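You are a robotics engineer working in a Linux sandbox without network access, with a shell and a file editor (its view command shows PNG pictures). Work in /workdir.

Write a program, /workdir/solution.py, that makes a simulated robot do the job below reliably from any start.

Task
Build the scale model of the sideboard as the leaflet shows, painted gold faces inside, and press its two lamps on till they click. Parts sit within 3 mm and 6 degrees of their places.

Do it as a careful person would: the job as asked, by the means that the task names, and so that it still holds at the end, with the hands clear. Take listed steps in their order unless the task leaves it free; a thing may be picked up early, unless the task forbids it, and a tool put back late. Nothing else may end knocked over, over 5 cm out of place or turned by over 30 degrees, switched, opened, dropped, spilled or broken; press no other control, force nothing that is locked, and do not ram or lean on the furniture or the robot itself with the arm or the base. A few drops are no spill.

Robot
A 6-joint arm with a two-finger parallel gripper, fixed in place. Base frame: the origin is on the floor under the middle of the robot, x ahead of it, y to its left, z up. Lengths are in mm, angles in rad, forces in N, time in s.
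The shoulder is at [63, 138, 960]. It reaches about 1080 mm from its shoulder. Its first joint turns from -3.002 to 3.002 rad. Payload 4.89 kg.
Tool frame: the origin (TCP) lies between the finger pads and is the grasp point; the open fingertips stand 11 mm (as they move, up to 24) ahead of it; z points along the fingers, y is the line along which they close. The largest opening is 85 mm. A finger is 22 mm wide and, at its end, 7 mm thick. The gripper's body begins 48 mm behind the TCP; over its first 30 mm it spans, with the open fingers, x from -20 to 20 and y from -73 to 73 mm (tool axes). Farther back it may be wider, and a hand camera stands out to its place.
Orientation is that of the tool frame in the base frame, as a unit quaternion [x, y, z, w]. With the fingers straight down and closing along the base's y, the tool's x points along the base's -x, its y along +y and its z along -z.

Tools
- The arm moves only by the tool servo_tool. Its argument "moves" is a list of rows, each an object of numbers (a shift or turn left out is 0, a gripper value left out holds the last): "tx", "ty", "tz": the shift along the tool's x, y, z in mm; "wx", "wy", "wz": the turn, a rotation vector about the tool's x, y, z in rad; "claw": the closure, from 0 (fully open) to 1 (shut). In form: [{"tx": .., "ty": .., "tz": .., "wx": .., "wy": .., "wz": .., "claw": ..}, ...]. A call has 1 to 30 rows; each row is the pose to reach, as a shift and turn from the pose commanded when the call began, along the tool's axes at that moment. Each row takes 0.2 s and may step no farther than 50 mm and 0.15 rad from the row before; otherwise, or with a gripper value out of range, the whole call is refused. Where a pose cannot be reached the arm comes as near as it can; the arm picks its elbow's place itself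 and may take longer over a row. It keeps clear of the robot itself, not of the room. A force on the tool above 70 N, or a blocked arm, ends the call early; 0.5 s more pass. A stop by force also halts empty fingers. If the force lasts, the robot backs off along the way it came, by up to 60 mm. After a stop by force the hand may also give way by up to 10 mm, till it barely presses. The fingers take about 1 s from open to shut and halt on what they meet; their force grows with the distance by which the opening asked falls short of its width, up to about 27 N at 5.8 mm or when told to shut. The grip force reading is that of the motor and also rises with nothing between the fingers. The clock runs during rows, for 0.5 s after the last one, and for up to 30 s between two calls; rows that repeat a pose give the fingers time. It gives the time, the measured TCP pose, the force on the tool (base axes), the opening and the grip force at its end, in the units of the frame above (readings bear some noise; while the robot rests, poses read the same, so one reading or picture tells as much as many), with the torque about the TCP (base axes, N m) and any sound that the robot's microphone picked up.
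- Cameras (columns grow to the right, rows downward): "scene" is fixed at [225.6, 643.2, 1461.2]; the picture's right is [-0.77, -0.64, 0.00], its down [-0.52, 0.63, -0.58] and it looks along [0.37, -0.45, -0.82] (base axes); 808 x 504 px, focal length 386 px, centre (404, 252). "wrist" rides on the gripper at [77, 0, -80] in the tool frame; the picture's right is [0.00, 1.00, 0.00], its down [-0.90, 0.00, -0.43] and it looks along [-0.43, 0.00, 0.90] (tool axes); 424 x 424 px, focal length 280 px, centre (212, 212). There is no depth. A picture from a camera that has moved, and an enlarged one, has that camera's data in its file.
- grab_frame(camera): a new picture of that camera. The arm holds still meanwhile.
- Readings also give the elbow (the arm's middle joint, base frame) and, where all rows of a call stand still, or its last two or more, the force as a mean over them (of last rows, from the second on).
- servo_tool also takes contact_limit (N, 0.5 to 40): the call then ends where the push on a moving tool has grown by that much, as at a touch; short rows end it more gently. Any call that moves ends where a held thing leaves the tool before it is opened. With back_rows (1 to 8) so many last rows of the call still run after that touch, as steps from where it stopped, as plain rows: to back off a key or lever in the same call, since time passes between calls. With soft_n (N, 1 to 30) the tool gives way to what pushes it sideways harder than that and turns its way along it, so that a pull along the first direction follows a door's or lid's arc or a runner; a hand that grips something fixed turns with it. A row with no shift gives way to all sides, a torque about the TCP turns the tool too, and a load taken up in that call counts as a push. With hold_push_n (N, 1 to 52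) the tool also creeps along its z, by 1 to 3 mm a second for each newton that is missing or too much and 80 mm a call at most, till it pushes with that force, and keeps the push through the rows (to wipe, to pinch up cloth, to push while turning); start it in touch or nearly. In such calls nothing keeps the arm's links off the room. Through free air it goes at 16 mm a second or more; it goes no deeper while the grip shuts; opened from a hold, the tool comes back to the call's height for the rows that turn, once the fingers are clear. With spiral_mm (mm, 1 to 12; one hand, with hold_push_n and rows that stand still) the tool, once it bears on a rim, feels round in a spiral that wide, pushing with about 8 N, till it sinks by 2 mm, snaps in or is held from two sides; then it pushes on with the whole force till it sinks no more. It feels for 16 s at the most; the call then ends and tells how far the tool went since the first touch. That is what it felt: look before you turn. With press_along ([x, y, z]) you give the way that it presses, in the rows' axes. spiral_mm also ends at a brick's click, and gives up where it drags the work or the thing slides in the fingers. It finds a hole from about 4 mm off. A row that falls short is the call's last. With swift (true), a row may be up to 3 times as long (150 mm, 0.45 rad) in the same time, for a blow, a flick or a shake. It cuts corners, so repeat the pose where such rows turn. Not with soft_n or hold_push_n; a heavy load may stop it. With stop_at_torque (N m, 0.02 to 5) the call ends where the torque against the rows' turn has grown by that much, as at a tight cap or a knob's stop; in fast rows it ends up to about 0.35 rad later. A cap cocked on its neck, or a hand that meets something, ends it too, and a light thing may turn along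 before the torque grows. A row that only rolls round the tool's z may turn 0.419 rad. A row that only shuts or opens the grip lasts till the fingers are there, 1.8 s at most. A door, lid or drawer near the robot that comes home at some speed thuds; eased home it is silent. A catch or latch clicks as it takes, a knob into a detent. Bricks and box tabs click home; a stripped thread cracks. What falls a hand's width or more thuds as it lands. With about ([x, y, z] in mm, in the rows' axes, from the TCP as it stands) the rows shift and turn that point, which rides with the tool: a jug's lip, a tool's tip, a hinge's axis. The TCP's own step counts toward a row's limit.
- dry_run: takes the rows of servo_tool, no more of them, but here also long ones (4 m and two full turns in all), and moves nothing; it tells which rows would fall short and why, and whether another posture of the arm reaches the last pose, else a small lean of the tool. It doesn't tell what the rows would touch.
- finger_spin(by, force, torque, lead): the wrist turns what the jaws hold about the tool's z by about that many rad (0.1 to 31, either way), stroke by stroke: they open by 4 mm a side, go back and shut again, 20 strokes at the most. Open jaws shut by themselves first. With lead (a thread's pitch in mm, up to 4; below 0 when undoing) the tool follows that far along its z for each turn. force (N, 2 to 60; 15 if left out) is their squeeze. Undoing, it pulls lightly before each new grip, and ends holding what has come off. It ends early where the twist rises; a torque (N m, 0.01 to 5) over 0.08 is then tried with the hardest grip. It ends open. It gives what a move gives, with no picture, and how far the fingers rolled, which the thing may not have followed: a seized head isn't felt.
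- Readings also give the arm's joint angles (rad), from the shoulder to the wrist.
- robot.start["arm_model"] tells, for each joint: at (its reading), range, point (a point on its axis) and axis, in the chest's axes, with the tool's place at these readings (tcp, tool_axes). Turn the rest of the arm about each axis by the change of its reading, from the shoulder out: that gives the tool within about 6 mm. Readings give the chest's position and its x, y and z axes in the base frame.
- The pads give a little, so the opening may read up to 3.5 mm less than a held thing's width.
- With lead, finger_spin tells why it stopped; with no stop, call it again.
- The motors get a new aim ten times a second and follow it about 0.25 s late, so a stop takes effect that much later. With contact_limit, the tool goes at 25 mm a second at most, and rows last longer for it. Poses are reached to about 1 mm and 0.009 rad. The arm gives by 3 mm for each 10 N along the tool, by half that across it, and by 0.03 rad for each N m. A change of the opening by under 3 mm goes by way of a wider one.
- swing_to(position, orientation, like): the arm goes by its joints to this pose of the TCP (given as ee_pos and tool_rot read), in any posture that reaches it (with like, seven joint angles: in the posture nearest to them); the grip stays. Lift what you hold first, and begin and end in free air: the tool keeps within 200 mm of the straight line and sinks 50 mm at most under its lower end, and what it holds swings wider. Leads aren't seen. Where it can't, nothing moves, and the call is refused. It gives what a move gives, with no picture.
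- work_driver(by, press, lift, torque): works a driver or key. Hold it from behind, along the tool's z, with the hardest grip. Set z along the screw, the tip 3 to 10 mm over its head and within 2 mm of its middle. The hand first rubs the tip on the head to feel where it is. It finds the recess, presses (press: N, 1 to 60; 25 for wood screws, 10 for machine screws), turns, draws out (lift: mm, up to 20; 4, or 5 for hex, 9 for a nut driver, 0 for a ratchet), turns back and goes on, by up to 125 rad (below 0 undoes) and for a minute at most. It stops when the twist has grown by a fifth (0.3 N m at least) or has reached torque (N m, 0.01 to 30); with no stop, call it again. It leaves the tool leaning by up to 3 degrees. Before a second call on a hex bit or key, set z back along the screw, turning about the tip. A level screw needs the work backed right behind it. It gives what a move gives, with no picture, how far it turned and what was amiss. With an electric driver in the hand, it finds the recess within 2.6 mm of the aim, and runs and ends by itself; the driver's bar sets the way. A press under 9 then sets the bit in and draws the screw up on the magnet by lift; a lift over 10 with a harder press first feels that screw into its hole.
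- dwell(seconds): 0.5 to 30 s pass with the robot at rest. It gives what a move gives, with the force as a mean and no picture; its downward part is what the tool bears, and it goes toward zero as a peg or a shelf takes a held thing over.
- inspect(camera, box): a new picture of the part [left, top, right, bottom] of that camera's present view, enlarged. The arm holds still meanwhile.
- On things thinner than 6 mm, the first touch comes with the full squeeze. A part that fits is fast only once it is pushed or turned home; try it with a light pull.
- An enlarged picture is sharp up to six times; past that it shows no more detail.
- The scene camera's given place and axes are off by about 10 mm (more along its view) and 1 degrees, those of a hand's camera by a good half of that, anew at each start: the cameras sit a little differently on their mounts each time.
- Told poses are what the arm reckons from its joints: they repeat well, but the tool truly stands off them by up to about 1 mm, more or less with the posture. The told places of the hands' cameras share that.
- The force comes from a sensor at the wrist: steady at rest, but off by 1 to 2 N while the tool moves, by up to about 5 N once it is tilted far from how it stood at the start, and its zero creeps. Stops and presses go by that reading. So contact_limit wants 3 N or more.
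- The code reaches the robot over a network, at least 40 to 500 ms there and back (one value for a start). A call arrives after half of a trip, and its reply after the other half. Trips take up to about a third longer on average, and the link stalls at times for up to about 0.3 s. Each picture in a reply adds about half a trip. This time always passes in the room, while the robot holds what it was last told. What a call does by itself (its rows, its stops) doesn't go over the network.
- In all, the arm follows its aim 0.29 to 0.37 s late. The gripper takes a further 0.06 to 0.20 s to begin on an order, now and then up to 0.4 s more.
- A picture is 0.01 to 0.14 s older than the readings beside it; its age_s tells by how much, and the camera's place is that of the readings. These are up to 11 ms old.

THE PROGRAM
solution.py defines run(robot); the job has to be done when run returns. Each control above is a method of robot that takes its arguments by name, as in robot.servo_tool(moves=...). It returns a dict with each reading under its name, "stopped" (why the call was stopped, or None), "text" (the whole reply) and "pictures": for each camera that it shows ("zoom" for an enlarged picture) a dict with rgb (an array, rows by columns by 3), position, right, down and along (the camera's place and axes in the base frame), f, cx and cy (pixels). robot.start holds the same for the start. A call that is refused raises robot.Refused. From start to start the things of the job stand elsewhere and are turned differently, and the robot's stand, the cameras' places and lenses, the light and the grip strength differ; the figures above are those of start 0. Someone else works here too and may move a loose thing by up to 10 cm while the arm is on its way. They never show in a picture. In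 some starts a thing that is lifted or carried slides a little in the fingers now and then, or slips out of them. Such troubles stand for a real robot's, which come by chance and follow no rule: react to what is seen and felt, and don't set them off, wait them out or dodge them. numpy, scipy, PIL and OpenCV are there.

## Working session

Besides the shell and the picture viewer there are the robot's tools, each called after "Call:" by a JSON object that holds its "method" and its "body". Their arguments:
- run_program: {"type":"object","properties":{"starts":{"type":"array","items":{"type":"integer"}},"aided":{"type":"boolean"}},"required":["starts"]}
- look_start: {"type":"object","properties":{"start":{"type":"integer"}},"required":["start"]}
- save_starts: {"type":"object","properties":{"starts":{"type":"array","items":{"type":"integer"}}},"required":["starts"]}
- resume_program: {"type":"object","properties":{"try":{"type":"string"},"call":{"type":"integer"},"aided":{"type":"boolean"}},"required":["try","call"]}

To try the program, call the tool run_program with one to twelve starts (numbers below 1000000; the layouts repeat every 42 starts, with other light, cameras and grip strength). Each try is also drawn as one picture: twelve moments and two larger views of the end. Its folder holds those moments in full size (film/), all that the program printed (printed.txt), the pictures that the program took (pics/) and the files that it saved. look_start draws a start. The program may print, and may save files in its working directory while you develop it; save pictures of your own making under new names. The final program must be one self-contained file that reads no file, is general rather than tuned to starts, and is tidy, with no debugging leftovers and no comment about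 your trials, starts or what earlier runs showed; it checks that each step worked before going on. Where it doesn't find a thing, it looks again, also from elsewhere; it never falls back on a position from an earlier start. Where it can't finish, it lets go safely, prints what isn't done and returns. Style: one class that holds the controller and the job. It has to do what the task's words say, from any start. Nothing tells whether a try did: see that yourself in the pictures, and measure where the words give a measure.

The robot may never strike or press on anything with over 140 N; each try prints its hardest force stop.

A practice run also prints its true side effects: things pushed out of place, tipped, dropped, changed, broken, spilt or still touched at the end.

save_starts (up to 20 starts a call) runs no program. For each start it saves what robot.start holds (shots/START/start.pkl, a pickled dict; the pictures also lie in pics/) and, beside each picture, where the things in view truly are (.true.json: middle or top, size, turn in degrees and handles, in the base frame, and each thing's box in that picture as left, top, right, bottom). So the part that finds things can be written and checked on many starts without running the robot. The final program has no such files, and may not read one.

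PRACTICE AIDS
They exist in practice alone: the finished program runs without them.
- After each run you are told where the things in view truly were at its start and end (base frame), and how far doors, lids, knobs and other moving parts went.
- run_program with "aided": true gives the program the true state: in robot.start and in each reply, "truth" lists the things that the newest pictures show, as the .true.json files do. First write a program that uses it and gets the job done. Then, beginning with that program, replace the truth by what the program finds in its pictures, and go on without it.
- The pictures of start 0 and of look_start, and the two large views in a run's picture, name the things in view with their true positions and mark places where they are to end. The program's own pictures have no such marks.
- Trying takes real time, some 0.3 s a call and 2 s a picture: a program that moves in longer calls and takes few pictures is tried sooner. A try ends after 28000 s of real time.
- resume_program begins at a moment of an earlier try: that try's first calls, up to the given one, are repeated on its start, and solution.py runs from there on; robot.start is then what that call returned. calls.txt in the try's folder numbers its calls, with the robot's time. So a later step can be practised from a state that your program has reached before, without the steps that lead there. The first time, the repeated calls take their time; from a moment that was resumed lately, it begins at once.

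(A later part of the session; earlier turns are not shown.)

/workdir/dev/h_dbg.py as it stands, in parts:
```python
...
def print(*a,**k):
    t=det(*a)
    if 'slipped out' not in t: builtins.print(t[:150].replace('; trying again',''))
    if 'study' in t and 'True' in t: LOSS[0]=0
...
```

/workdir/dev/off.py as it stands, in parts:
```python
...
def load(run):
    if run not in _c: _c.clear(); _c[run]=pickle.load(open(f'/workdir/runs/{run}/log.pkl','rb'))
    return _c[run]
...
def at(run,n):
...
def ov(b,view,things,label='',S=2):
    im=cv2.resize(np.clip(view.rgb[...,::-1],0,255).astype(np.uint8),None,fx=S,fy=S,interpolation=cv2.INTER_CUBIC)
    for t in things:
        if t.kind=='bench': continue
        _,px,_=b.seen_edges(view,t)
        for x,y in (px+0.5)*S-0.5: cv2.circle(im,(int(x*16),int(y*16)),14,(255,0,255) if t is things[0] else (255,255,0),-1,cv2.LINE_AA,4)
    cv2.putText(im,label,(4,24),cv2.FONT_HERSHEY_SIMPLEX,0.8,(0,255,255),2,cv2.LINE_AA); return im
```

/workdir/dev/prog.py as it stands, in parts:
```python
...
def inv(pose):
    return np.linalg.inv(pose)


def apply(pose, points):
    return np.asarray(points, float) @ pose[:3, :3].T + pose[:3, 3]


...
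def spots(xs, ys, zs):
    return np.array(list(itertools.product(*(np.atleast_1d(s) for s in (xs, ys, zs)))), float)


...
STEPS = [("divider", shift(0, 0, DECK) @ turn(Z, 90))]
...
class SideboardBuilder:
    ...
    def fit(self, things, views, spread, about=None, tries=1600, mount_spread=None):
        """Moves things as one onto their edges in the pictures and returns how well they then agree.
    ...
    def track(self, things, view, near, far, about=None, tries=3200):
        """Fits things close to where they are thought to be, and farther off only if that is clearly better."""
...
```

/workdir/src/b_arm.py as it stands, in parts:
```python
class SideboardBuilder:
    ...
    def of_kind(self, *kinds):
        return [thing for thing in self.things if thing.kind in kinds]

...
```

View /tmp/m.png

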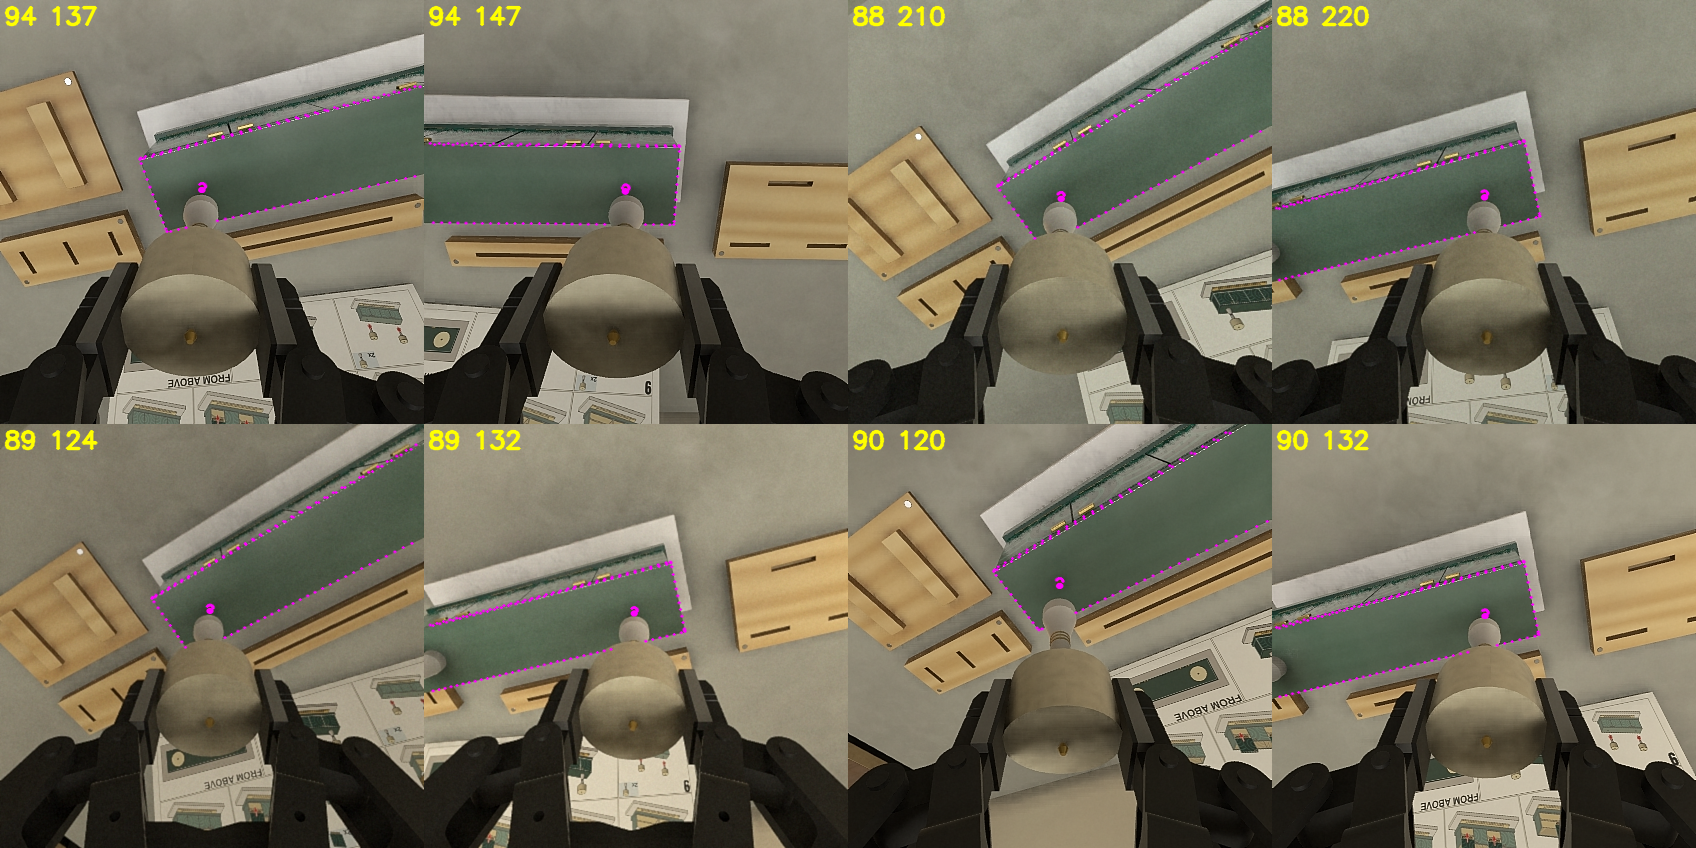

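```bash
cd /workdir/dev && cat > t27.py <<'E'
from off import *
import glob,os
ims=[]
for run in sorted(os.path.basename(p) for p in glob.glob('../runs/03[89]_*')):
    L=load(run)['log']; l=L[-1]
    b,v=at(run,l['n'])
    if not b.of_kind('top'): continue
    top=b.of_kind('top')[0]; B0=b.base.pose
    top.pose=b.base.pose@STEPS[10][1]
    sb=b.fit([b.base],[v],(1.5,1.5,0.05,0.01,0.01,0.5),tries=0)
    sc=b.track([top], v, (0.8, 0.8, 0.05, 0.05, 0.05, 0.3), (6, 6, 0.05, 0.05, 0.05, 1.5))
    P=spots((-92,92),0,0)
    tr=lambda n:[t for t in l['truth'] if n in t['name']]
    tb=np.array(tr('base')[0]['centre']); 
    # exact base position from the layout grid
    R=B0[:3,:3].T
    lam=sorted([R@(np.array(t['centre'])-tb) for t in tr('lamp')],key=lambda c:c[0])
    print(run,round(sb,2),round(sc,2),'vs refit',(apply(inv(b.base.pose)@top.pose,P)-P)[:,:2].ravel(),'vs old',(apply(inv(B0)@top.pose,P)-P)[:,:2].ravel(),'truth lamps',(np.array(lam)-P)[:,:2].ravel(), 'top',(R@(np.array(tr('top')[0]['centre'])-tb)))
    ims.append(ov(b,v,[top,b.base],run[-2:]+' %d'%l['n'],2))
cv2.imwrite('/tmp/m.png',np.hstack(ims[-2:]))
E
python3 t27.py; cat ../src/b_arm.py
```

```text
038_start84 0.6 0.57 vs refit [-0.2  0.3 -0.2  0.6] vs old [ 0.4 -0.1  0.4  0.3] truth lamps [0.8 0.7 0.6 0.7] top [ 0.7  0.7 90. ]
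038_start85 0.67 0.57 vs refit [-0.1 -0.2 -0.1 -0.5] vs old [-0.3 -0.3 -0.3 -0.7] truth lamps [-0.6 -0.6 -0.8 -0.9] top [-0.7 -0.7 91. ]
038_start86 0.62 0.55 vs refit [-0.2  0.1 -0.2 -0.4] vs old [-0.1 -0.2 -0.1 -0.6] truth lamps [-0.6  0.5 -0.8 -0.5] top [-0.7 -0.7 91. ]
038_start87 0.58 0.54 vs refit [-0.1 -0.4 -0.1 -0.3] vs old [ 0.1 -1.   0.1 -0.9] truth lamps [ 0.1  0.4  0.6 -1.1] top [ 0.  0. 90.]
038_start95 0.6 0.55 vs refit [-0.3  0.3 -0.3  0.2] vs old [-0.3 -0.3 -0.3 -0.2] truth lamps [-0.6  0.7 -0.1 -0. ] top [-0.7  0.7 90. ]
039_start88 0.66 0.6 vs refit [-0.3  0.4 -0.3  0.8] vs old [-0.2  0.3 -0.2  0.6] truth lamps [ 0.1  0.3 -0.1  1.1] top [ 0.  0. 90.]
039_start89 0.62 0.6 vs refit [-0.1  0.4 -0.1  0.1] vs old [-0.1  0.4 -0.1 -0. ] truth lamps [-0.6  0.7 -0.1  0. ] top [-0.7  0.7 90. ]
039_start90 0.64 0.59 vs refit [ 0.3  0.1  0.3 -0.3] vs old [-0.4  0.  -0.4 -0.2] truth lamps [ 0.1 -0.4  0.6 -1.7] top [ 0.7 -0.7 90. ]
039_start91 0.64 0.59 vs refit [-0.2  0.6 -0.2  0.8] vs old [-0.1  0.2 -0.1  0.4] truth lamps [-1.3 -0.1 -0.8  0.8] top [-0.7  0.7 90. ]
039_start93 0.68 0.52 vs refit [ 0.2  0.3  0.2 -0. ] vs old [-0.3  0.1 -0.3 -0.2] truth lamps [-1.3  0.3 -0.8 -1. ] top [-1.4  0.  90. ]
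039_start94 0.59 0.6 vs refit [0.  0.4 0.  2.8] vs old [-0.4  0.6 -0.4  3. ] truth lamps [ 0.8  1.4 -0.1  2.2] top [ 0.7  2.1 91. ]

class SideboardBuilder:
    """Drives the arm, keeps a model of the bench and does the job."""

    def __init__(self, robot):
        self.robot = robot
        self.things = []
        self.held = None
        self.hold = None
        self.grasp = None
        self.upright_in_hand = -Z
        self.fumbles = 0
        self.mount_error = np.eye(4)
        self.white = {}
        self.clicks = 0
        self.random = np.random.default_rng(0)
        self.reading_bias = np.zeros(3)
        self.take_reading(robot.start)
        self.tool = self.measured
        self.whole_view = self.make_view(robot.start["pictures"]["wrist"], "wrist")
        self.bench = self.add("bench", shift(z=BENCH_HEIGHT))
        self.base = None
        self.built = []
        self.steps = [SimpleNamespace(kind=kind, seat=seat, part=None, done=False, tries=0, failures=0, checks=0,
                                      clicks=0, meddled=False) for kind, seat in STEPS]
        self.slots = []
        self.bare_spots = []

    # ------------------------------------------------------------------ world model

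    def add(self, kind, pose):
        """A new thing. It is sure once it has been seen well where it is, and lost while it may be anywhere."""
        thing = SimpleNamespace(kind=kind, pose=pose, taken_from=pose, sure=False, lost=False,
                                dead_ends=[], failed_holds=[], nudges=[])
        self.things.append(thing)
        return thing

    def of_kind(self, *kinds):
        return [thing for thing in self.things if thing.kind in kinds]

    @staticmethod
    def boxes_of(things):
        return [(thing.pose @ pose, half) for thing in things for pose, half in SHAPES[thing.kind]]

    @staticmethod
    def middle(thing):
        return apply(thing.pose, SHAPES[thing.kind][0][0][:3, 3])

    def others(self, *left_out):
        return [thing for thing in self.things if not thing.lost and all(thing is not other for other in left_out)]

    @staticmethod
    def skin(boxes, spacing):
        """Points all over the surfaces of boxes."""
        points = []
        for pose, half in boxes:
            axes = [np.linspace(-h, h, int(np.ceil(2 * h / spacing)) + 1) for h in half]
            grid = np.stack(np.meshgrid(*axes), -1).reshape(-1, 3)
            points.append(apply(pose, grid[(np.abs(grid) > half - 1e-6).any(1)]))
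        return np.concatenate(points)

    @staticmethod
    def distance(points, boxes, enough=40.0):
        """Each point's signed distance to the nearest box, up to `enough`."""
        nearest, columns = np.full(len(points), enough), np.ascontiguousarray(points.T)
        poses = np.reshape([pose for pose, _ in boxes], (-1, 4, 4))
        halves = np.reshape([half for _, half in boxes], (-1, 3, 1))
        middles, spans = poses[:, :3, 3], (np.abs(poses[:, :3, :3]) @ halves)[..., 0] + enough
        near = ((middles - spans < columns.max(1)) & (middles + spans > columns.min(1))).all(1)
        for pose, half in zip(poses[near], halves[near]):
            out = np.abs(pose[:3, :3].T @ (columns - pose[:3, 3:])) - half
            nearest = np.minimum(nearest, np.sqrt((np.maximum(out, 0) ** 2).sum(0)) + np.minimum(out.max(0), 0))
        return nearest

    @functools.cache
    def hand_cloud(self, width):
        """Points of the hand in the tool frame, and the margin that each wants."""
        boxes = hand_boxes(width)
        fine, coarse = self.skin(boxes[:4], 4.5), self.skin(boxes[4:], 12)
        return np.concatenate([fine, coarse]), np.r_[np.zeros(len(fine)), np.full(len(coarse), 5.0)]

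    def loaded_cloud(self, width):
        points, margins = self.hand_cloud(round(width))
        if not self.held:
            return points, margins
        load = apply(self.grasp, self.skin(SHAPES[self.held.kind], 5))
        return np.concatenate([points, load]), np.r_[margins, np.zeros(len(load))]

    def clearance(self, tool, cloud, boxes):
        """The least room that the hand and the wrist have at this tool pose."""
        points, margins = cloud
        wrist = tool[:3, 3] - HAND_LENGTH * tool[:3, 2]
        first = self.first_joint(wrist)
        side = np.array([-np.sin(first), np.cos(first), 0])
        second = wrist + WRIST_OFFSET * unit(np.cross(side, tool[:3, 2]))
        housings = np.array([wrist, (wrist + second) / 2, second, second - SIDE_OFFSET * side])
        return min((self.distance(apply(tool, points), boxes) - margins).min(),
                   self.distance(housings, boxes, 120.0).min() - 75)

    # ------------------------------------------------------------------ kinematics

    @staticmethod
    def first_joint(wrist):
        x, y, _ = wrist - SHOULDER
        return np.arctan2(y, x) - np.arcsin(min(1.0, SIDE_OFFSET / np.hypot(x, y)))

    def joints_for(self, tool):
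        """The six joint angles of a tool pose; a stretched arm if it is out of reach."""
        x, z = tool[:3, 0], tool[:3, 2]
        wrist = tool[:3, 3] - HAND_LENGTH * z
        first = self.first_joint(wrist)
        ahead, side = turn(Z, np.degrees(first))[:3, :2].T
        fifth_axis = unit(np.cross(side, z))
        fourth = wrist + WRIST_OFFSET * fifth_axis - SHOULDER
        out, up = fourth @ ahead, fourth[2]
        bend = (out ** 2 + up ** 2 - UPPER_ARM ** 2 - FOREARM ** 2) / (2 * UPPER_ARM * FOREARM)
        elbow = np.arccos(np.clip(bend, -1, 1))
        lean = np.arctan2(out, up) - np.arctan2(FOREARM * np.sin(elbow), UPPER_ARM + FOREARM * np.cos(elbow))
        pitch = np.arctan2(fifth_axis[2], -fifth_axis @ ahead)
        roll = np.arctan2(np.cross(fifth_axis, x) @ z, fifth_axis @ x)
        return np.array([first, lean, elbow, lean + elbow - pitch, np.arccos(np.clip(z @ side, -1, 1)), roll])

    @staticmethod
    def tool_for(joints):
        q = np.degrees(joints)
        return (shift(*SHOULDER) @ turn(Z, q[0]) @ turn(Y, q[1]) @ shift(0, SIDE_OFFSET, UPPER_ARM)
                @ turn(Y, q[2]) @ shift(z=FOREARM) @ turn(Y, -q[3]) @ shift(WRIST_OFFSET)
                @ turn(X, 90 - q[4]) @ turn(Y, 180) @ turn(Z, q[5]) @ shift(z=HAND_LENGTH))

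    def reach_margin(self, *tools):
        """How far (rad) the joints stay inside their comfortable ranges at these poses."""
        joints = np.array([self.joints_for(tool) for tool in tools])
        return np.minimum(joints - JOINT_LOW, JOINT_HIGH - joints).min()

    @staticmethod
    def outward(point):
        """The level direction away from the robot at a point."""
        return unit((point - SHOULDER) * [1, 1, 0])

    # ------------------------------------------------------------------ motion

    def take_reading(self, reading):
        self.reading = reading
        self.width = reading["width"]
        self.clicks += any(sound in str(reading.get("heard")) for sound in ("snap", "click"))
        self.measured = shift(*(np.array(reading["ee_pos"]) + self.reading_bias))
        self.measured[:3, :3] = Rotation.from_quat(reading["tool_rot"]).as_matrix()

    def set_tool(self, tool):
        self.tool = tool
        if self.held:
            self.held.pose = tool @ self.grasp

    def send(self, poses, width=None, **options):
        """One servo call through these poses. Returns why it stopped early, or None."""
        names = ("tx", "ty", "tz", "wx", "wy", "wz")
        rows = [dict(zip(names, map(float, to_twist(inv(self.tool) @ pose)))) for pose in poses]
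        if width is not None:
            for row in rows:
                row["claw"] = float(np.clip(1 - width / OPEN, 0, 1))
        try:
            self.take_reading(self.robot.servo_tool(moves=rows, **options))
        except self.robot.Refused as refusal:
            raise Trouble(f"a move was refused: {refusal}") from refusal
        stopped = self.reading["stopped"]
        if not stopped and "out of reach" in self.reading["text"]:
            stopped = "out of reach"
        astray = np.linalg.norm(self.measured[:3, 3] - poses[-1][:3, 3]) > 4
        self.set_tool(self.measured if stopped or astray else poses[-1])
        if self.held and width is None and self.width < self.hold.width - 3.5:
            part, self.held = self.held, None
            part.sure, part.lost = False, True
            raise Trouble(f"the {part.kind} slipped out of the fingers")
        return stopped

    @staticmethod
    def between(start, goal, step, angle=0.11):
        """Evenly spaced poses along the straight way, ending with the goal."""
        twist = to_twist(inv(start) @ goal)
        count = int(np.ceil(max(np.linalg.norm(twist[:3]) / step, np.linalg.norm(twist[3:]) / angle, 0.1)))
        return [start @ from_twist(twist * i / count) for i in range(1, count + 1)]

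    def follow(self, poses, width=None, **options):
        """Runs through closely spaced poses, in as many calls as that takes."""
        while poses:
            turned = [np.linalg.norm(to_twist(inv(self.tool) @ pose)[3:]) > 1.6 for pose in poses[:30]]
            count = turned.index(True) if any(turned) else 30
            first = self.between(self.tool, poses[0], 48, 0.14)
            stopped = self.send(first + poses[1:count + 1 - len(first)], width, **options)
            if stopped:
                return stopped
            poses = poses[max(1, count + 1 - len(first)):]
        return None

    def slide(self, goal, step=25, width=None, **options):
        return self.follow(self.between(self.tool, goal, step), width, **options)

    def feel(self, goal, limit):
        """Slides to the goal in the arm's own smallest steps (1 mm, half a degree) and stops at a touch."""
        point = self.grasp[:3, 3] if self.held else np.zeros(3)
        move, half_degree = inv(self.tool) @ goal, np.radians(0.5)
        twist = np.r_[np.zeros(3), np.round(to_twist(move)[3:] / half_degree) * half_degree]
        twist[:3] = np.round(apply(move, point) - apply(from_twist(twist), point))
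        return self.slide(self.tool @ from_twist(twist), 5, contact_limit=limit) if twist.any() else None

    def set_width(self, width):
        self.send([self.tool], width)

    def route(self, start, goal, height, pull):
        """Up from the start, over by the joints, down to the goal."""
        corners = [shift(*(Z * (height - pose[2, 3]) - pull * self.outward(pose[:3, 3]))) @ pose
                   for pose in (start, goal)]
        if self.reach_margin(*corners) < -0.05:
            return None
        first, last = (self.joints_for(corner) for corner in corners)
        for count in range(1, 120):
            over = [self.tool_for(first + (last - first) * i / count) for i in range(count + 1)]
            if all(len(self.between(a, b, 40)) == 1 for a, b in zip(over, over[1:])):
                break
        poses = self.between(start, corners[0], 30) + over[1:] + self.between(corners[1], goal, 25)
        return [pose for before, pose in zip([start] + poses, poses) if not np.allclose(before, pose, atol=1e-3)]

    def travel(self, goal, width=None):
        """Takes the hand and its load to the goal along the lowest route with room to spare."""
        boxes = self.boxes_of(self.others(self.held))
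        cloud = self.loaded_cloud(max(self.width, width or 0))
        ends = [(pose[:3, 3], self.clearance(pose, cloud, boxes)) for pose in (self.tool, goal)]
        height = max(self.tool[2, 3], goal[2, 3])
        if np.linalg.norm((goal - self.tool)[:2, 3]) > 40:
            hanging = min((cloud[0] @ pose[2, :3]).min() for pose in (self.tool, goal))
            height = max(height, self.bench.pose[2, 3] + SHADE_TOP + 12 - hanging)
        best, best_spare = None, -np.inf
        for rise, pull in itertools.product((0, 35, 70, 120, 190), (0, 50, 110)):
            poses = self.route(self.tool, goal, height + rise, pull)
            if poses is None:
                continue
            spare = 0.0
            for before, pose in zip([self.tool] + poses, poses):
                for probe in self.between(before, pose, 20):
                    wanted = min([22] + [room - 2 + 0.15 * np.linalg.norm(probe[:3, 3] - end) for end, room in ends])
                    spare = min(spare, self.clearance(probe, cloud, boxes) - wanted)
                if spare < best_spare:
                    break
            if spare > best_spare:
                best, best_spare = poses, spare
            if spare >= 0:
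                break
        if best is None or best_spare < -15:
            raise Trouble("no free way for the hand")
        stopped = self.follow(best or [goal], width)
        if stopped:
            raise Trouble(f"the arm was stopped on its way: {stopped}")
```

View /tmp/m.png

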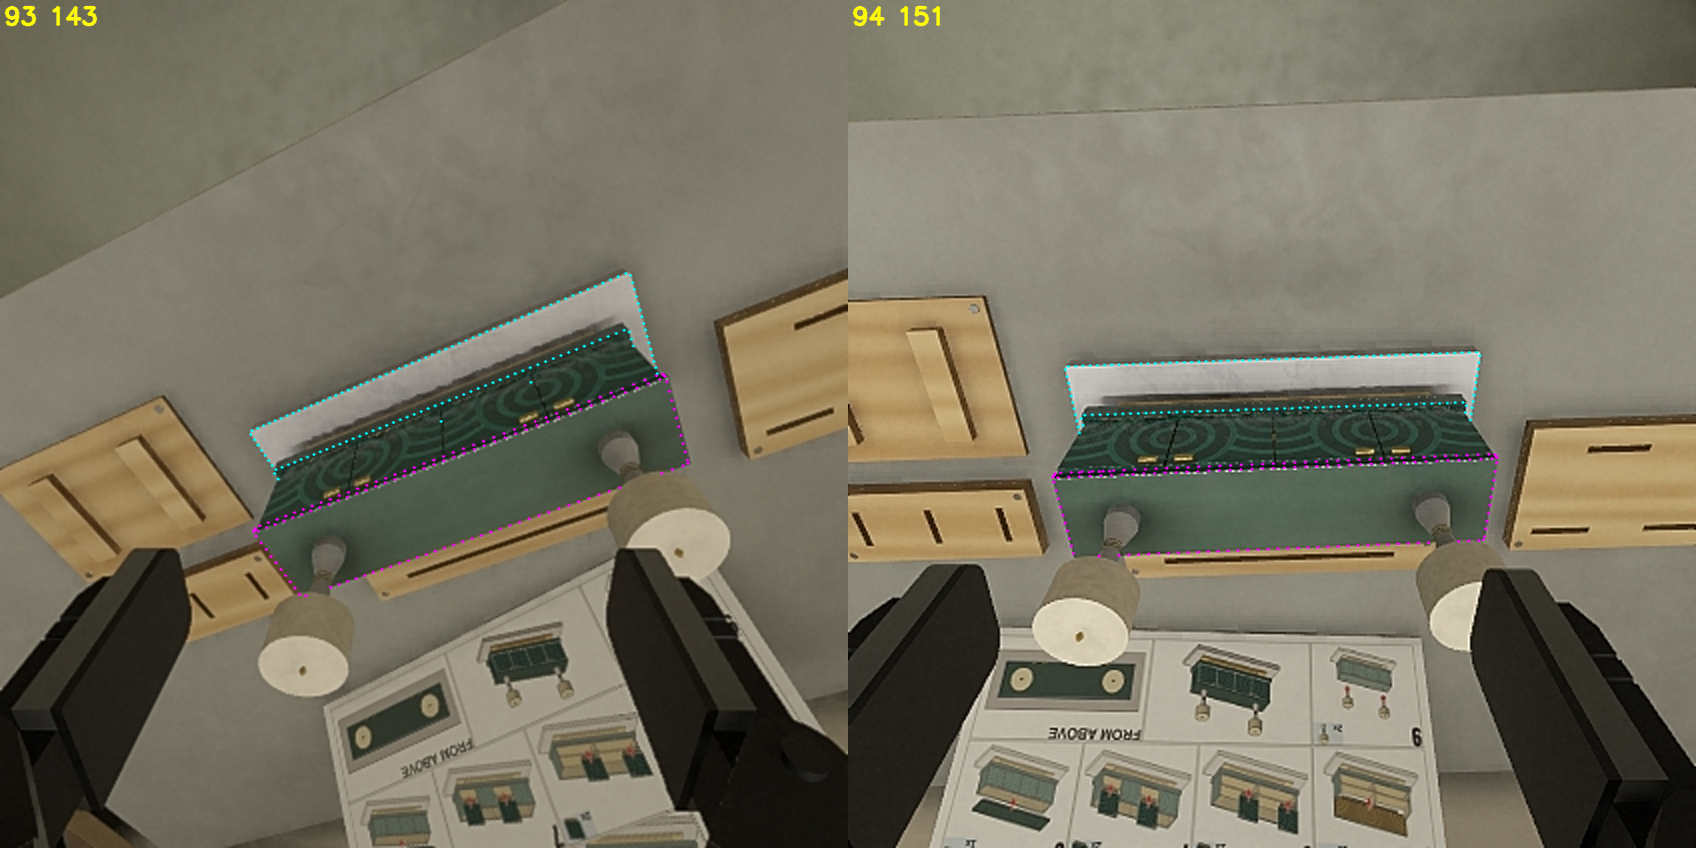

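```bash
cd /workdir && cat src/c_eyes.py src/f_find.py src/g_plan.py
```

```text
    # ------------------------------------------------------------------ pictures

    def make_view(self, picture, camera):
        told = frame(picture["position"], np.array(picture["right"]), np.array(picture["along"]))
        return SimpleNamespace(rgb=picture["rgb"].astype(np.float32), told=told, camera=camera, width=self.width,
                               f=picture["f"], centre=np.array([picture["cx"], picture["cy"]]) - 0.5, novelty=1.0)

    def eye(self, view):
        """The camera's true pose for a view."""
        return view.told @ self.mount_error if view.camera == "wrist" else view.told

    @staticmethod
    def project(view, eye, points):
        local = (points - eye[:3, 3]) @ eye[:3, :3]
        return view.centre + view.f * local[..., :2] / np.maximum(local[..., 2:], 1.0)

    def around(self, thing, border):
        """The corners of a thing's boxes, grown by a border."""
        return np.concatenate([corners_of(pose, half + border) for pose, half in self.boxes_of([thing])])

    def shoot(self, points=None):
        """A picture of the hand camera; enlarged round these points, if any are given."""
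        size = len(self.whole_view.rgb)
        half = size / 2
        if points is not None:
            eye = self.tool @ CAMERA_MOUNT @ self.mount_error
            pixels = np.clip(self.project(self.whole_view, eye, points), 0, size)
            half = np.clip(np.ptp(pixels, axis=0).max() / 2, size / 10, size / 2)
        if half > 0.45 * size:
            picture = self.robot.grab_frame(camera="wrist")["pictures"]["wrist"]
        else:
            middle = np.clip((pixels.min(0) + pixels.max(0)) / 2, half, size - half)
            area = [int(edge) for edge in np.r_[middle - half, middle + half]]
            picture = self.robot.inspect(camera="wrist", box=area)["pictures"]["zoom"]
        view = self.make_view(picture, "wrist")
        self.set_tool(view.told @ inv(CAMERA_MOUNT))
        self.reading_bias = self.tool[:3, 3] - np.array(self.reading["ee_pos"])
        self.measured = self.tool
        return view

    @staticmethod
    def free_way(origin, points, boxes, slack):
        """The share of the way from the origin to each point that runs clear of the boxes, shrunk by the slack."""
        share = np.ones(len(points))
        for pose, half in boxes:
            start = (origin - pose[:3, 3]) @ pose[:3, :3]
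            way = (points - origin) @ pose[:3, :3]
            way[np.abs(way) < 1e-9] = 1e-9
            a, b = (slack - half - start) / way, (half - slack - start) / way
            enter, leave = np.minimum(a, b).max(1), np.maximum(a, b).min(1)
            share = np.where((enter < leave) & (leave > 0), np.minimum(share, enter), share)
        return share

    def hidden(self, origin, points, boxes, slack):
        """Which points lie in or behind a box, seen from the origin."""
        return self.free_way(origin, points, boxes, slack) < 1

    def range_map(self, view, boxes):
        """For each pixel, how far it is from the camera to the nearest box."""
        eye, size = self.eye(view), len(view.rgb)
        pixels = spots(np.arange(0.5, size, 2), np.arange(0.5, size, 2), 0)[:, 1::-1]
        rays = unit(np.column_stack([pixels - view.centre, np.full(len(pixels), view.f)]))
        ranges = 2000 * self.free_way(eye[:3, 3], apply(eye, 2000 * rays), boxes, 1.0)
        return cv2.resize(ranges.reshape(int(np.sqrt(len(ranges))), -1), (size, size), interpolation=cv2.INTER_NEAREST)

    @staticmethod
    def hand_in_view(view):
        """The boxes of the hand that may cover a part of the picture."""
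        if view.camera != "wrist":
            return []
        tool = view.told @ inv(CAMERA_MOUNT)
        return [(tool @ pose, half) for pose, half in hand_boxes(view.width)[:11]]

    def cover(self, view, boxes):
        """The mask of the pixels that these boxes cover."""
        mask = np.zeros(view.rgb.shape[:2], np.uint8)
        for pose, half in boxes:
            corners = np.clip(self.project(view, self.eye(view), corners_of(pose, half + 2)), -9000, 9000)
            cv2.fillConvexPoly(mask, cv2.convexHull(corners.astype(np.int32)), 1)
        return mask

    def viewpoint(self, target, distance, heading, tilt, rise=8):
        """The tool pose whose camera sees the target from this heading and tilt (degrees off upright).

        The target then lies `rise` degrees above the picture's middle, clear of the fingers.
        """
        along = np.sin(np.radians(tilt)) * heading - np.cos(np.radians(tilt)) * Z
        camera = frame(target - distance * along, np.cross(heading, -Z), along) @ turn(X, -rise)
        return camera @ inv(CAMERA_MOUNT @ self.mount_error)

    def exposure(self, part, eye):
        """How well a part's faces show from a point, from 0 to 1."""
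        painted = [(normal, marks) for paint, normal, marks in PAINTS[part.kind] if paint != "wood"]
        points = apply(part.pose, np.concatenate([marks for _, marks in painted]))
        normals = np.concatenate([[part.pose[:3, :3] @ normal] * len(marks) for normal, marks in painted])
        facing = np.clip(2 * (unit(eye - points) * normals).sum(1), 0, 1)
        return min(1.0, 3.7 * np.mean(facing * ~self.hidden(eye, points, self.boxes_of(self.others(part)), 2)))

    def go_to_see(self, target, distance, heading=None, tilt=22, part=None, floor=0):
        """Goes to the free viewpoint nearest to the one asked for that shows a part well, if one is given.

        The hand stays at least `floor` over the bench.
        """
        heading = self.outward(target) if heading is None else heading
        boxes = self.boxes_of(self.others(self.held))
        cloud = self.loaded_cloud(self.width if self.held else OPEN)
        choices = [(abs(swing) / 2 + abs(lean) + 50 * scale, swing, tilt + lean, distance * scale)
                   for swing in (0, 20, -20, 45, -45, 75, -75, 110, -110, 180)
                   for lean in (0, 10, -10, -20, 20, 30, 40, 55) for scale in (1, 1.2, 1.5, 1.9) if tilt + lean < 70]
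        best, least = None, np.inf
        for cost, swing, slant, way in sorted(choices, key=lambda choice: choice[0]):
            if cost >= least:
                break
            tool = self.viewpoint(target, way, apply(turn(Z, swing), heading), slant)
            if tool[2, 3] > BENCH_HEIGHT + floor and self.reach_margin(tool) > 0.05:
                cost += 150 * (1 - self.exposure(part, (tool @ CAMERA_MOUNT)[:3, 3])) if part else 0
                if cost < least and self.clearance(tool, cloud, boxes) > 25:
                    best, least = tool, cost
        if best is None:
            raise Trouble("no place to look from")
        self.travel(best, None if self.held else OPEN)

    # ------------------------------------------------------------------ finding things by colour

    def colours(self, view):
        """Maps of redness, yellowness and brightness against the bench's grey."""
        if not hasattr(view, "colours"):
            level = np.log(cv2.GaussianBlur(view.rgb, (0, 0), 0.7) + 8)
            maps = np.dstack([level[..., 0] - level[..., 1], level[..., 1] - level[..., 2], level[..., 1]])
            lit = maps[maps[..., 2] > np.percentile(maps[..., 2], 40)]
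            dull = lit[lit[:, 1] < np.percentile(lit[:, 1], 60)]
            grey = np.median(dull, axis=0)
            grey[:2] = self.white.get(view.camera, grey[:2])
            view.grey, view.colours = grey, (maps - grey).astype(np.float32)
        return view.colours

    def paint_map(self, view, paint):
        """How much each pixel looks like a paint, from 0 to 1."""
        def ramp(values, none, full):
            return np.clip((values - none) / (full - none), 0, 1)

        red, yellow, light = cv2.split(self.colours(view))
        warm = ramp(yellow + red, 0.12, 0.26) * ramp(red, 0.0, 0.07)
        gold = warm * ramp(yellow - 2 * red, -0.02, 0.06)
        green = ramp(red, 0.03, -0.04) * ramp(yellow - 2 * red, 0.03, 0.12)
        maps = {"warm": warm, "gold": gold, "wood": warm - gold, "green": green, "warm on green": warm - green,
                "coloured": np.maximum(warm, green), "sheen": np.maximum(green, ramp(red, -0.01, -0.035)),
                "cream": ramp(light, 0.05, 0.2) * ramp(yellow, 0.0, 0.035) * ramp(yellow, 0.18, 0.12),
                "linen": ramp(yellow, 0.015, 0.045) * ramp(yellow, 0.28, 0.22) * ramp(np.abs(red - 0.065), 0.08, 0.05),
                "bare": ramp(np.abs(light), 0.35, 0.25) * ramp(np.hypot(red, yellow), 0.04, 0.025)}
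        return maps[paint] * view.novelty

    def likeness(self, thing, views):
        """How well the paints that the views show on a thing agree with its kind, from 0 to 1."""
        shares = []
        for paint, normal, points in PAINTS.get(thing.kind, []):
            values = []
            for view in views:
                squarely = unit(apply(inv(thing.pose), self.eye(view)[:3, 3]) - points) @ normal > 0.35
                shown = apply(thing.pose, points[self.in_sight(view, thing, points) & squarely])
                columns, rows = np.round(self.project(view, self.eye(view), shown)).astype(int).T
                values.extend(self.paint_map(view, paint)[rows, columns] if len(shown) else [])
            if len(values) > 2:
                shares.append(np.mean(values))
        return float(np.mean(shares)) if shares else float(thing.kind not in PAINTS)

    def plan_view(self, views, paint, grid, height, without=()):
        """A paint's map of the level plane at this height over the bench, as the views agree on it."""
        points = np.dstack([grid[0], grid[1], np.full(grid[0].shape, self.bench.pose[2, 3] + height)])
        layers = []
        for view in views:
            eye = self.eye(view)
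            picture = self.paint_map(view, paint).copy()
            picture[self.cover(view, self.hand_in_view(view) + self.boxes_of(without)) > 0] = np.nan
            pixels = self.project(view, eye, points).astype(np.float32)
            layers.append(cv2.remap(picture, pixels[..., 0], pixels[..., 1], cv2.INTER_LINEAR, borderValue=np.nan))
        layers = np.sort(layers, axis=0)
        seen = np.isfinite(layers).sum(0)
        return np.take_along_axis(layers, (np.maximum(seen - 1, 0) // 2)[None], 0)[0]

    @staticmethod
    def match_patch(plan, grid, length, breadth, count):
        """The poses of the best patches of this size in a plan view that have less paint all round them."""
        cell, ring = grid[0][0, 1] - grid[0][0, 0], max(10, breadth / 8)
        seen = np.isfinite(plan).astype(np.float32)
        plan = np.nan_to_num(plan).astype(np.float32)
        reach = int(np.hypot(length / 2 + ring, breadth / 2 + ring) / cell) + 1
        dx, dy = np.meshgrid(*[np.arange(-reach, reach + 1) * cell] * 2)
        yaws, scores = np.arange(0, 180, 4 if length > 150 else 9), []
        for c, s in zip(np.cos(np.radians(yaws)), np.sin(np.radians(yaws))):
            x, y = np.abs(c * dx + s * dy) - length / 2, np.abs(c * dy - s * dx) - breadth / 2
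            zones = [(x < 0) & (y < 0), (x > 0) & (x < ring) & (y < 0), (y > 0) & (y < ring) & (x < 0)]
            kernels = [(zone / zone.sum()).astype(np.float32) for zone in zones]
            inside, ends, sides = (cv2.filter2D(plan, -1, k, borderType=cv2.BORDER_CONSTANT)
                                   / np.maximum(cv2.filter2D(seen, -1, k, borderType=cv2.BORDER_CONSTANT), 0.7)
                                   for k in kernels)
            scores.append(inside - (ends + sides) / 2)
        scores, found = np.array(scores), []
        while len(found) < count and scores.max() > 0.2:
            layer, row, column = np.unravel_index(np.argmax(scores), scores.shape)
            found.append(shift(grid[0][row, column], grid[1][row, column]) @ turn(Z, yaws[layer]))
            near = np.hypot(grid[0] - grid[0][row, column], grid[1] - grid[1][row, column]) < 0.6 * breadth
            alike = np.abs((yaws - yaws[layer] + 90) % 180 - 90) < (50 if length != breadth else 180)
            scores[alike[:, None, None] & near] = 0
        return found

    @staticmethod
    def grid_round(middle, half, cell):
        steps = np.arange(-half, half + cell / 2, cell)
        return np.meshgrid(middle[0] + steps, middle[1] + steps)

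    # ------------------------------------------------------------------ finding a part again

    def study(self, part, needed):
        """Looks closely from three sides at where a part is thought to be; tells whether it scores as needed there."""
        views, target, half_length = [], self.middle(part), SHAPES[part.kind][0][1][0]
        tilt = 45 if part.kind in PANELS and abs(part.pose[2, 1]) < 0.5 else 25
        for swing, slant in ((-50, tilt), (0, -12), (50, tilt)):
            self.go_to_see(target, 170 + half_length, apply(turn(Z, swing), self.base.pose[:3, 1]), slant, part)
            views.append(self.without_known_edges(self.look(self.around(part, 25)), part))
        slid = [part.pose @ shift(share * half_length) for share in (-0.45, -0.3, -0.15, 0.15, 0.3, 0.45)]
        slid += [shift(*length * heading) @ part.pose for _, heading in part.nudges[-1:] for length in (-24, -12, 12)]
        guesses = [part.pose] + self.lookalikes(part.kind, part.pose) + slid * (part.kind != "lamp")
        self.identify(part, views, ANY_WAY, guesses)
        rays = [unit(self.middle(part) - self.eye(view)[:3, 3]) for view in views] + [part.pose[:3, 0]]
        guesses = self.lookalikes(part.kind, part.pose)
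        guesses += [shift(*length * ray) @ part.pose for ray in rays for length in (-11, -5, 5, 11)]
        part.sure = self.identify(part, views, (4, 4, 4, 4, 4, 4), guesses) > needed
        if part.kind == "shelf" and part.pose[2, 2] < 0:
            part.pose = part.pose @ shift(z=5) @ turn(X, 180)
        if part.kind == "lamp" and abs(part.pose[2, 2]) < 0.9:
            part.pose = frame(part.pose[:3, 3], Z, part.pose[:3, 2])
        return part.sure

    def without_known_edges(self, view, part):
        """Damps a view's edges where the hand or things other than the part explain them."""
        known = np.zeros(self.edge_maps(view, 0).shape, np.uint8)
        for thing in self.others(part, self.bench):
            with self.imagined(part, shift(z=-1000)):
                _, pixels, normals = self.seen_edges(view, thing)
            columns, rows = np.round(pixels).astype(int).T
            for neighbour in (-1, 0, 1):
                known[rows, columns, (self.direction_bin(normals) + neighbour) % 12] = 1
        known = cv2.dilate(known, np.ones((5, 5))) | self.cover(view, self.hand_in_view(view))[..., None]
        view.edges = {0: np.where(known, view.edges[0] // 4, view.edges[0])}
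        return view

    def settled_poses(self, part, place, count=60000):
        """Random turns and places of a part's middle at which it rests on the known things: on end, or tumbled."""
        cell, origin = 2.0, place[:2] - 320
        relief = np.full((320, 320), self.bench.pose[2, 3], np.float32)
        tops = list(itertools.starmap(corners_of, self.boxes_of(self.others(part, self.bench))))
        for corners in sorted(tops, key=lambda corners: corners[:, 2].max()):
            cells = ((corners[:, :2] - origin) / cell).astype(np.int32)
            cv2.fillConvexPoly(relief, cv2.convexHull(cells), corners[:, 2].max())
        centre, half = SHAPES[part.kind][0][0][:3, 3], SHAPES[part.kind][0][1]
        points = np.vstack([self.random.permutation(self.skin(SHAPES[part.kind], 10))[:50] - centre,
                            corners_of(np.eye(4), half)]).astype(np.float32)
        ways = np.repeat([[0, 0, 1, 1], [1, 1, 0, 0], [1, 1, 1, 1]], [count // 8, count // 8, 3 * count // 4], axis=0)
        turns = Rotation.from_quat(self.random.normal(size=(count, 4)) * ways).as_matrix()
        tipping = ways.min(1, keepdims=True) * [1, 1, 0]
        places = place[:2] + self.random.uniform(-150, 150, (count, 2))
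        cells, heights = ((places - origin) / cell).astype(np.float32), np.full(count, np.inf)
        for scatter in np.geomspace(0.8, 0.02, 24):
            tried = Rotation.from_rotvec(self.random.normal(0, scatter, (count, 3)) * tipping).as_matrix() @ turns
            x, y, z = (tried[:, axis].astype(np.float32) @ points.T for axis in range(3))
            rest = (relief[(y / cell + cells[:, 1:]).astype(int), (x / cell + cells[:, :1]).astype(int)] - z).max(1)
            lower = rest < heights
            turns[lower], heights[lower] = tried[lower], rest[lower]
        return turns, np.column_stack([places, heights])

    def edge_guesses(self, part, views, place, count=24):
        """The resting poses round a place whose edges lie best on those in the views."""
        turns, middles = self.settled_poses(part, place)
        centre = SHAPES[part.kind][0][0][:3, 3]
        points, directions = (rows[::len(rows) // 48] for rows in outline(part.kind))
        edges, paints = np.zeros((2, len(turns)))
        for view in views:
            eye, maps = self.eye(view), np.sqrt(self.edge_maps(view, 2.8), dtype=np.float32)
            ranges = self.range_map(view, self.boxes_of(self.others(part)) + self.hand_in_view(view))
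            if part.kind == "lamp":
                turns[:, :, 1] = unit(np.cross(turns[:, :, 2], eye[:3, 3] - middles))
                turns[:, :, 0] = np.cross(turns[:, :, 1], turns[:, :, 2])

            def sight(point):
                """Where each pose puts a point in the picture, and whether it shows there."""
                world = turns @ (point - centre) + middles
                pixels = self.project(view, eye, world)
                index = tuple(np.clip(np.round(pixels), 0, len(view.rgb) - 1).astype(int).T[::-1])
                return pixels, index, np.linalg.norm(world - eye[:3, 3], axis=1) < ranges[index] + 3

            for point, direction in zip(points, directions):
                pixels, index, shown = sight(point)
                normals = (sight(point + direction)[0] - pixels)[:, ::-1] * [-1, 1]
                edges += shown * maps[(*index, self.direction_bin(normals))]
            for paint, normal, marks in PAINTS[part.kind]:
                picture = self.paint_map(view, paint)
                facing = np.clip(2 * (turns @ normal * unit(eye[:3, 3] - middles)).sum(1), 0, 1)
                paints += facing * sum(shown * picture[index] for _, index, shown in map(sight, marks[::3]))
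        scores = edges * (0.4 + 0.6 * np.sqrt(paints / max(paints.max(), 1)))
        scores[middles[:, 2] > self.bench.pose[2, 3] + 140 + centre[2]] = 0
        guesses = []
        for _ in range(count):
            best = np.argmax(scores)
            guesses.append(frame(middles[best], turns[best, :, 0], turns[best, :, 2]) @ shift(*-centre))
            alike = np.abs(turns[:, :, 2] @ turns[best, :, 2]) > 0.95
            scores[alike & (np.linalg.norm(middles - middles[best], axis=1) < 10)] = 0
        return guesses

    def rummage(self, part, place):
        """Looks from four sides for a part that lies any old how round a place; tells whether it showed."""
        views, place = [], np.r_[place[:2], self.bench.pose[2, 3] + 20]
        part.lost, floor = True, 240 if part.kind == "lamp" else 190
        for swing, tilt in ((-65, 24), (0, -12), (65, 24), (0, 35)):
            with contextlib.suppress(Trouble):
                self.go_to_see(place, floor + 110, apply(turn(Z, swing), self.outward(place)), tilt, floor=floor)
                views.append(self.without_known_edges(self.shoot(), part))
        if not views:
            return False
        coloured = self.boxes_of(self.others(part, self.bench, self.base)) + self.boxes_of([self.base])[:1]
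        for view in views:
            view.novelty = 1 - np.float32(0.5) * self.cover(view, coloured)
        guesses = self.edge_guesses(part, views, place)
        guesses += self.patch_guesses(part, views, self.grid_round(place, 200, 4))
        guesses += [part.taken_from] + [self.base.pose @ step.seat for step in self.steps if step.part is part]
        guesses = [pose for _, best in self.rank(part, views, ANY_WAY, guesses)[:6]
                   for pose in self.lookalikes(part.kind, best)]
        part.lost = self.identify(part, views, ANY_WAY, guesses) < 0.18
        return not part.lost

    def locate(self, part):
        """Finds a part: where it was last seen, then round there, then all over the bench."""
        last = self.middle(part)
        if not part.lost and self.study(part, 0.48):
            return
        places = [apply(self.base.pose, [x, y, 0]) for x in (-360, -120, 120, 360) for y in (-80, 150)]
        for place in [last] + sorted(places, key=lambda place: np.linalg.norm(place - last)):
            if self.rummage(part, place) and self.study(part, 0.36):
                return
        part.pose, part.lost, part.dead_ends = shift(*last), True, []
        raise Trouble(f"the {part.kind} is not to be found", weight=5)

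    def sight_base(self, view):
        """How well a view bears out the base, and the twist by which the base seems to have moved."""
        before = self.base.pose
        score = self.track([self.base], view, UNMOVED, (6, 6, 0.05, 0.01, 0.01, 2))
        move, self.base.pose = to_twist(inv(before) @ self.base.pose), before
        return score, move

    def move_model(self, twist):
        motion = self.base.pose @ from_twist(twist) @ inv(self.base.pose)
        for thing in self.built:
            thing.pose = motion @ thing.pose

    def follow_base(self, view):
        """Lets a sight of the base draw the model's pose a little towards it; tells whether it seems unmoved."""
        if len(self.seen_edges(view, self.base)[0]) < 60:
            return True
        score, move = self.sight_base(view)
        steady = np.linalg.norm(move[:2]) < 1.6 and abs(move[5]) < 0.012
        if steady and score > 0.58:
            self.move_model(move / 2)
        return steady and score > 0.35

    def find_model(self):
        """Takes a good look at the whole model, which may have been moved, and finds it again."""
        self.go_to_see(self.middle(self.base), 330, self.base.pose[:3, 1], 20, floor=200)
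        wide = self.shoot()
        if self.sight_base(wide)[0] < 0.5:
            self.track(self.built, wide, UNMOVED, (110, 110, 0.05, 0.01, 0.01, 30), tries=24000)
        score, move = self.sight_base(self.shoot(self.around(self.base, 10)))
        if score < 0.25:
            raise Trouble("the model is not where it was")
        self.move_model(move)

    def look(self, points):
        """A picture of these points, by which the model's pose is also kept up to date."""
        view = self.shoot(points)
        if not self.follow_base(view):
            self.find_model()
        return view

    # ------------------------------------------------------------------ planning a move

    def room(self, part, pose, hold, entries=()):
        """The least room for the hand that grips a part at this pose, opens there and comes by these entries."""
        tool = pose @ (hold.pose if entries else hold.approach)
        opened = [tool @ shift(z=-STAND_OFF * share) for share in (1, 0.6, 0.3, 0)]
        shut = [tool, shift(z=35) @ tool] + [pose @ entry @ hold.pose for entry in entries]
        for width in (hold.width, hold.opening):
            points, margins = self.hand_cloud(width)
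            if (apply(tool, points)[:, 2] - margins).min() < self.bench.pose[2, 3] + 0.5:
                return -np.inf
        if self.reach_margin(*opened, *shut) < 0:
            return -np.inf
        boxes, least = self.boxes_of(self.others(part, self.bench)), np.inf
        if part.kind == "top" and pose[2, 3] > self.bench.pose[2, 3] + DECK + PANEL_HEIGHT - 4:
            shut = shut[1:]
        for tools, width in ((opened, hold.opening), (shut, hold.width)):
            for probe in tools:
                least = min(least, self.clearance(probe, self.hand_cloud(width), boxes))
                if least < 0.5:
                    return -np.inf
        return least

    def usable_holds(self, part):
        """The holds that can take a part from where it is, each with the room that it has.

        Those with which the fingertips just touch down beside the part count as having none.
        """
        usable = []
        for hold in holds(part.kind):
            if (part.pose @ hold.approach)[2, 2] < -0.45:
                if (room := self.room(part, part.pose, hold)) > 0:
                    usable.append((hold, room))
                elif self.room(part, shift(z=1.6) @ part.pose, hold) > 0:
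                    usable.append((hold, -4))
        return usable

    def best_move(self, part, usable, targets):
        """The best pair of a hold and a target, each target being (thing, pose from that thing, entries).

        Over the bench a part may be let go a little high, where the fingertips touch first.
        """
        best, best_worth = None, -np.inf
        for (hold, room), target in itertools.product(usable, targets):
            thing, place, entries = target
            pose = shift(z=5 * (thing is self.bench)) @ thing.pose @ place
            tool = pose @ hold.pose
            cost = hold.cost + 2 * sum(failed is hold for failed in part.failed_holds)
            if min(room, 6) - cost <= best_worth or tool[2, 2] > -0.3:
                continue
            cost += 6 * max(0, 0.3 - self.reach_margin(part.pose @ hold.approach, tool))
            cost += 0.3 * abs(self.joints_for(tool)[5])
            if min(room, 6) - cost > best_worth:
                worth = min(room, 6, self.room(part, pose, hold, entries)) - cost
                if worth > best_worth:
                    best, best_worth = (hold, target), worth
        return best

    def stands(self, part):
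        """The free slots in which a panel can be stood upright."""
        free = [(rack, slot) for rack, slot in self.slots
                if (part.kind in RACK_SLOTS[rack.kind][0] or (part.kind in PANELS and rack.kind == "back rack"))
                and all(np.linalg.norm(other.pose[:3, 3] - slot[:3, 3]) > 25 for other in self.others(part, rack))]
        return [(rack, inv(rack.pose) @ slot @ turn(Z, spin), [shift(z=TAB + 5)])
                for rack, slot in free for spin in (0, 180)]

    def rests(self, part, sides):
        """Places on the bare bench where a part can be laid down on these sides, the roomiest and nearest first."""
        places, skin = np.array(self.bare_spots), self.skin(SHAPES[part.kind], 6)
        boxes = self.boxes_of(self.others(part, self.bench))
        stretch = np.abs(np.linalg.norm((places - SHOULDER)[:, :2], axis=1) - 600)
        costs = (0.1 * np.linalg.norm(places - self.middle(part), axis=1) + 0.3 * np.maximum(stretch - 120, 0)
                 - self.distance(places + 10 * Z, boxes, 90.0) - np.minimum(list(map(self.depth_in_bench, places)), 20))
        for spot, yaw, side in itertools.product(places[np.argsort(costs)[:90:6]], range(0, 360, 30), sides):
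            rest = side @ inv(SHAPES[part.kind][0][0])
            pose = shift(*spot - apply(rest, skin)[:, 2].min() * Z) @ turn(Z, yaw) @ rest
            if self.distance(apply(pose, skin), boxes).min() > 20:
                yield self.bench, inv(self.bench.pose) @ pose, [inv(pose) @ shift(z=12) @ pose]

    @staticmethod
    @contextlib.contextmanager
    def imagined(part, pose):
        """Lets a part be at another pose for a while."""
        real, part.pose = part.pose, pose
        try:
            yield
        finally:
            part.pose = real

    def next_move(self, part, seat, usable):
        """The hold and the target that take a part to its seat, or else to where its top edge can be pinched.

        That is a rack, or the model itself: the back panel can lie on it, another can stand in its seat backwards.
        """
        seats = [(self.base, seat @ turn(Z, spin), ENTRIES[part.kind]) for spin in SPINS.get(part.kind, (0,))]
        exact = [(hold, room) for hold, room in usable if hold.exact]
        halfway = []
        if part.kind == "back panel":
            halfway = [(self.base, perch, [inv(perch) @ shift(z=12) @ perch]) for perch in PERCHES]
        elif part.kind in PANELS and part.pose[2, 2] < 0.9:
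            halfway = [(self.base, seat @ turn(Z, 180), [turn(Z, 180) @ entry @ turn(Z, 180) for entry in seats[0][2]])]
        return (self.best_move(part, exact, seats) or self.best_move(part, usable, self.stands(part))
                or self.best_move(part, usable, halfway))

    def plan(self, part, seat):
        """The next move for a part; if need be, first to a place on the bench from which there is one.

        A part that leans on something is else just lifted into the open and left to settle there.
        """
        def moves(sides):
            return filter(None, (self.best_move(part, usable, [target]) for target in self.rests(part, sides)))

        usable = [(self.hold, 6)] if self.held else self.usable_holds(part)
        move = self.next_move(part, seat, usable)
        if move or not usable:
            return move
        spins = (0, 45, 90, 135) if part.kind == "lamp" else (0,)
        sides = [turn(X, tilt) @ turn(Z, spin) for tilt in RESTING_TILTS.get(part.kind, (0,)) for spin in spins]
        for hold, target in itertools.islice(moves(sides), 60):
            with self.imagined(part, self.bench.pose @ target[1]):
                if self.next_move(part, seat, self.usable_holds(part)):
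                    return hold, target
        if self.distance(self.around(part, 0), self.boxes_of(self.others(part, self.bench))).min() < 20:
            return next(moves([shift(*-part.pose[:3, 3]) @ part.pose]), None)
        return None
```

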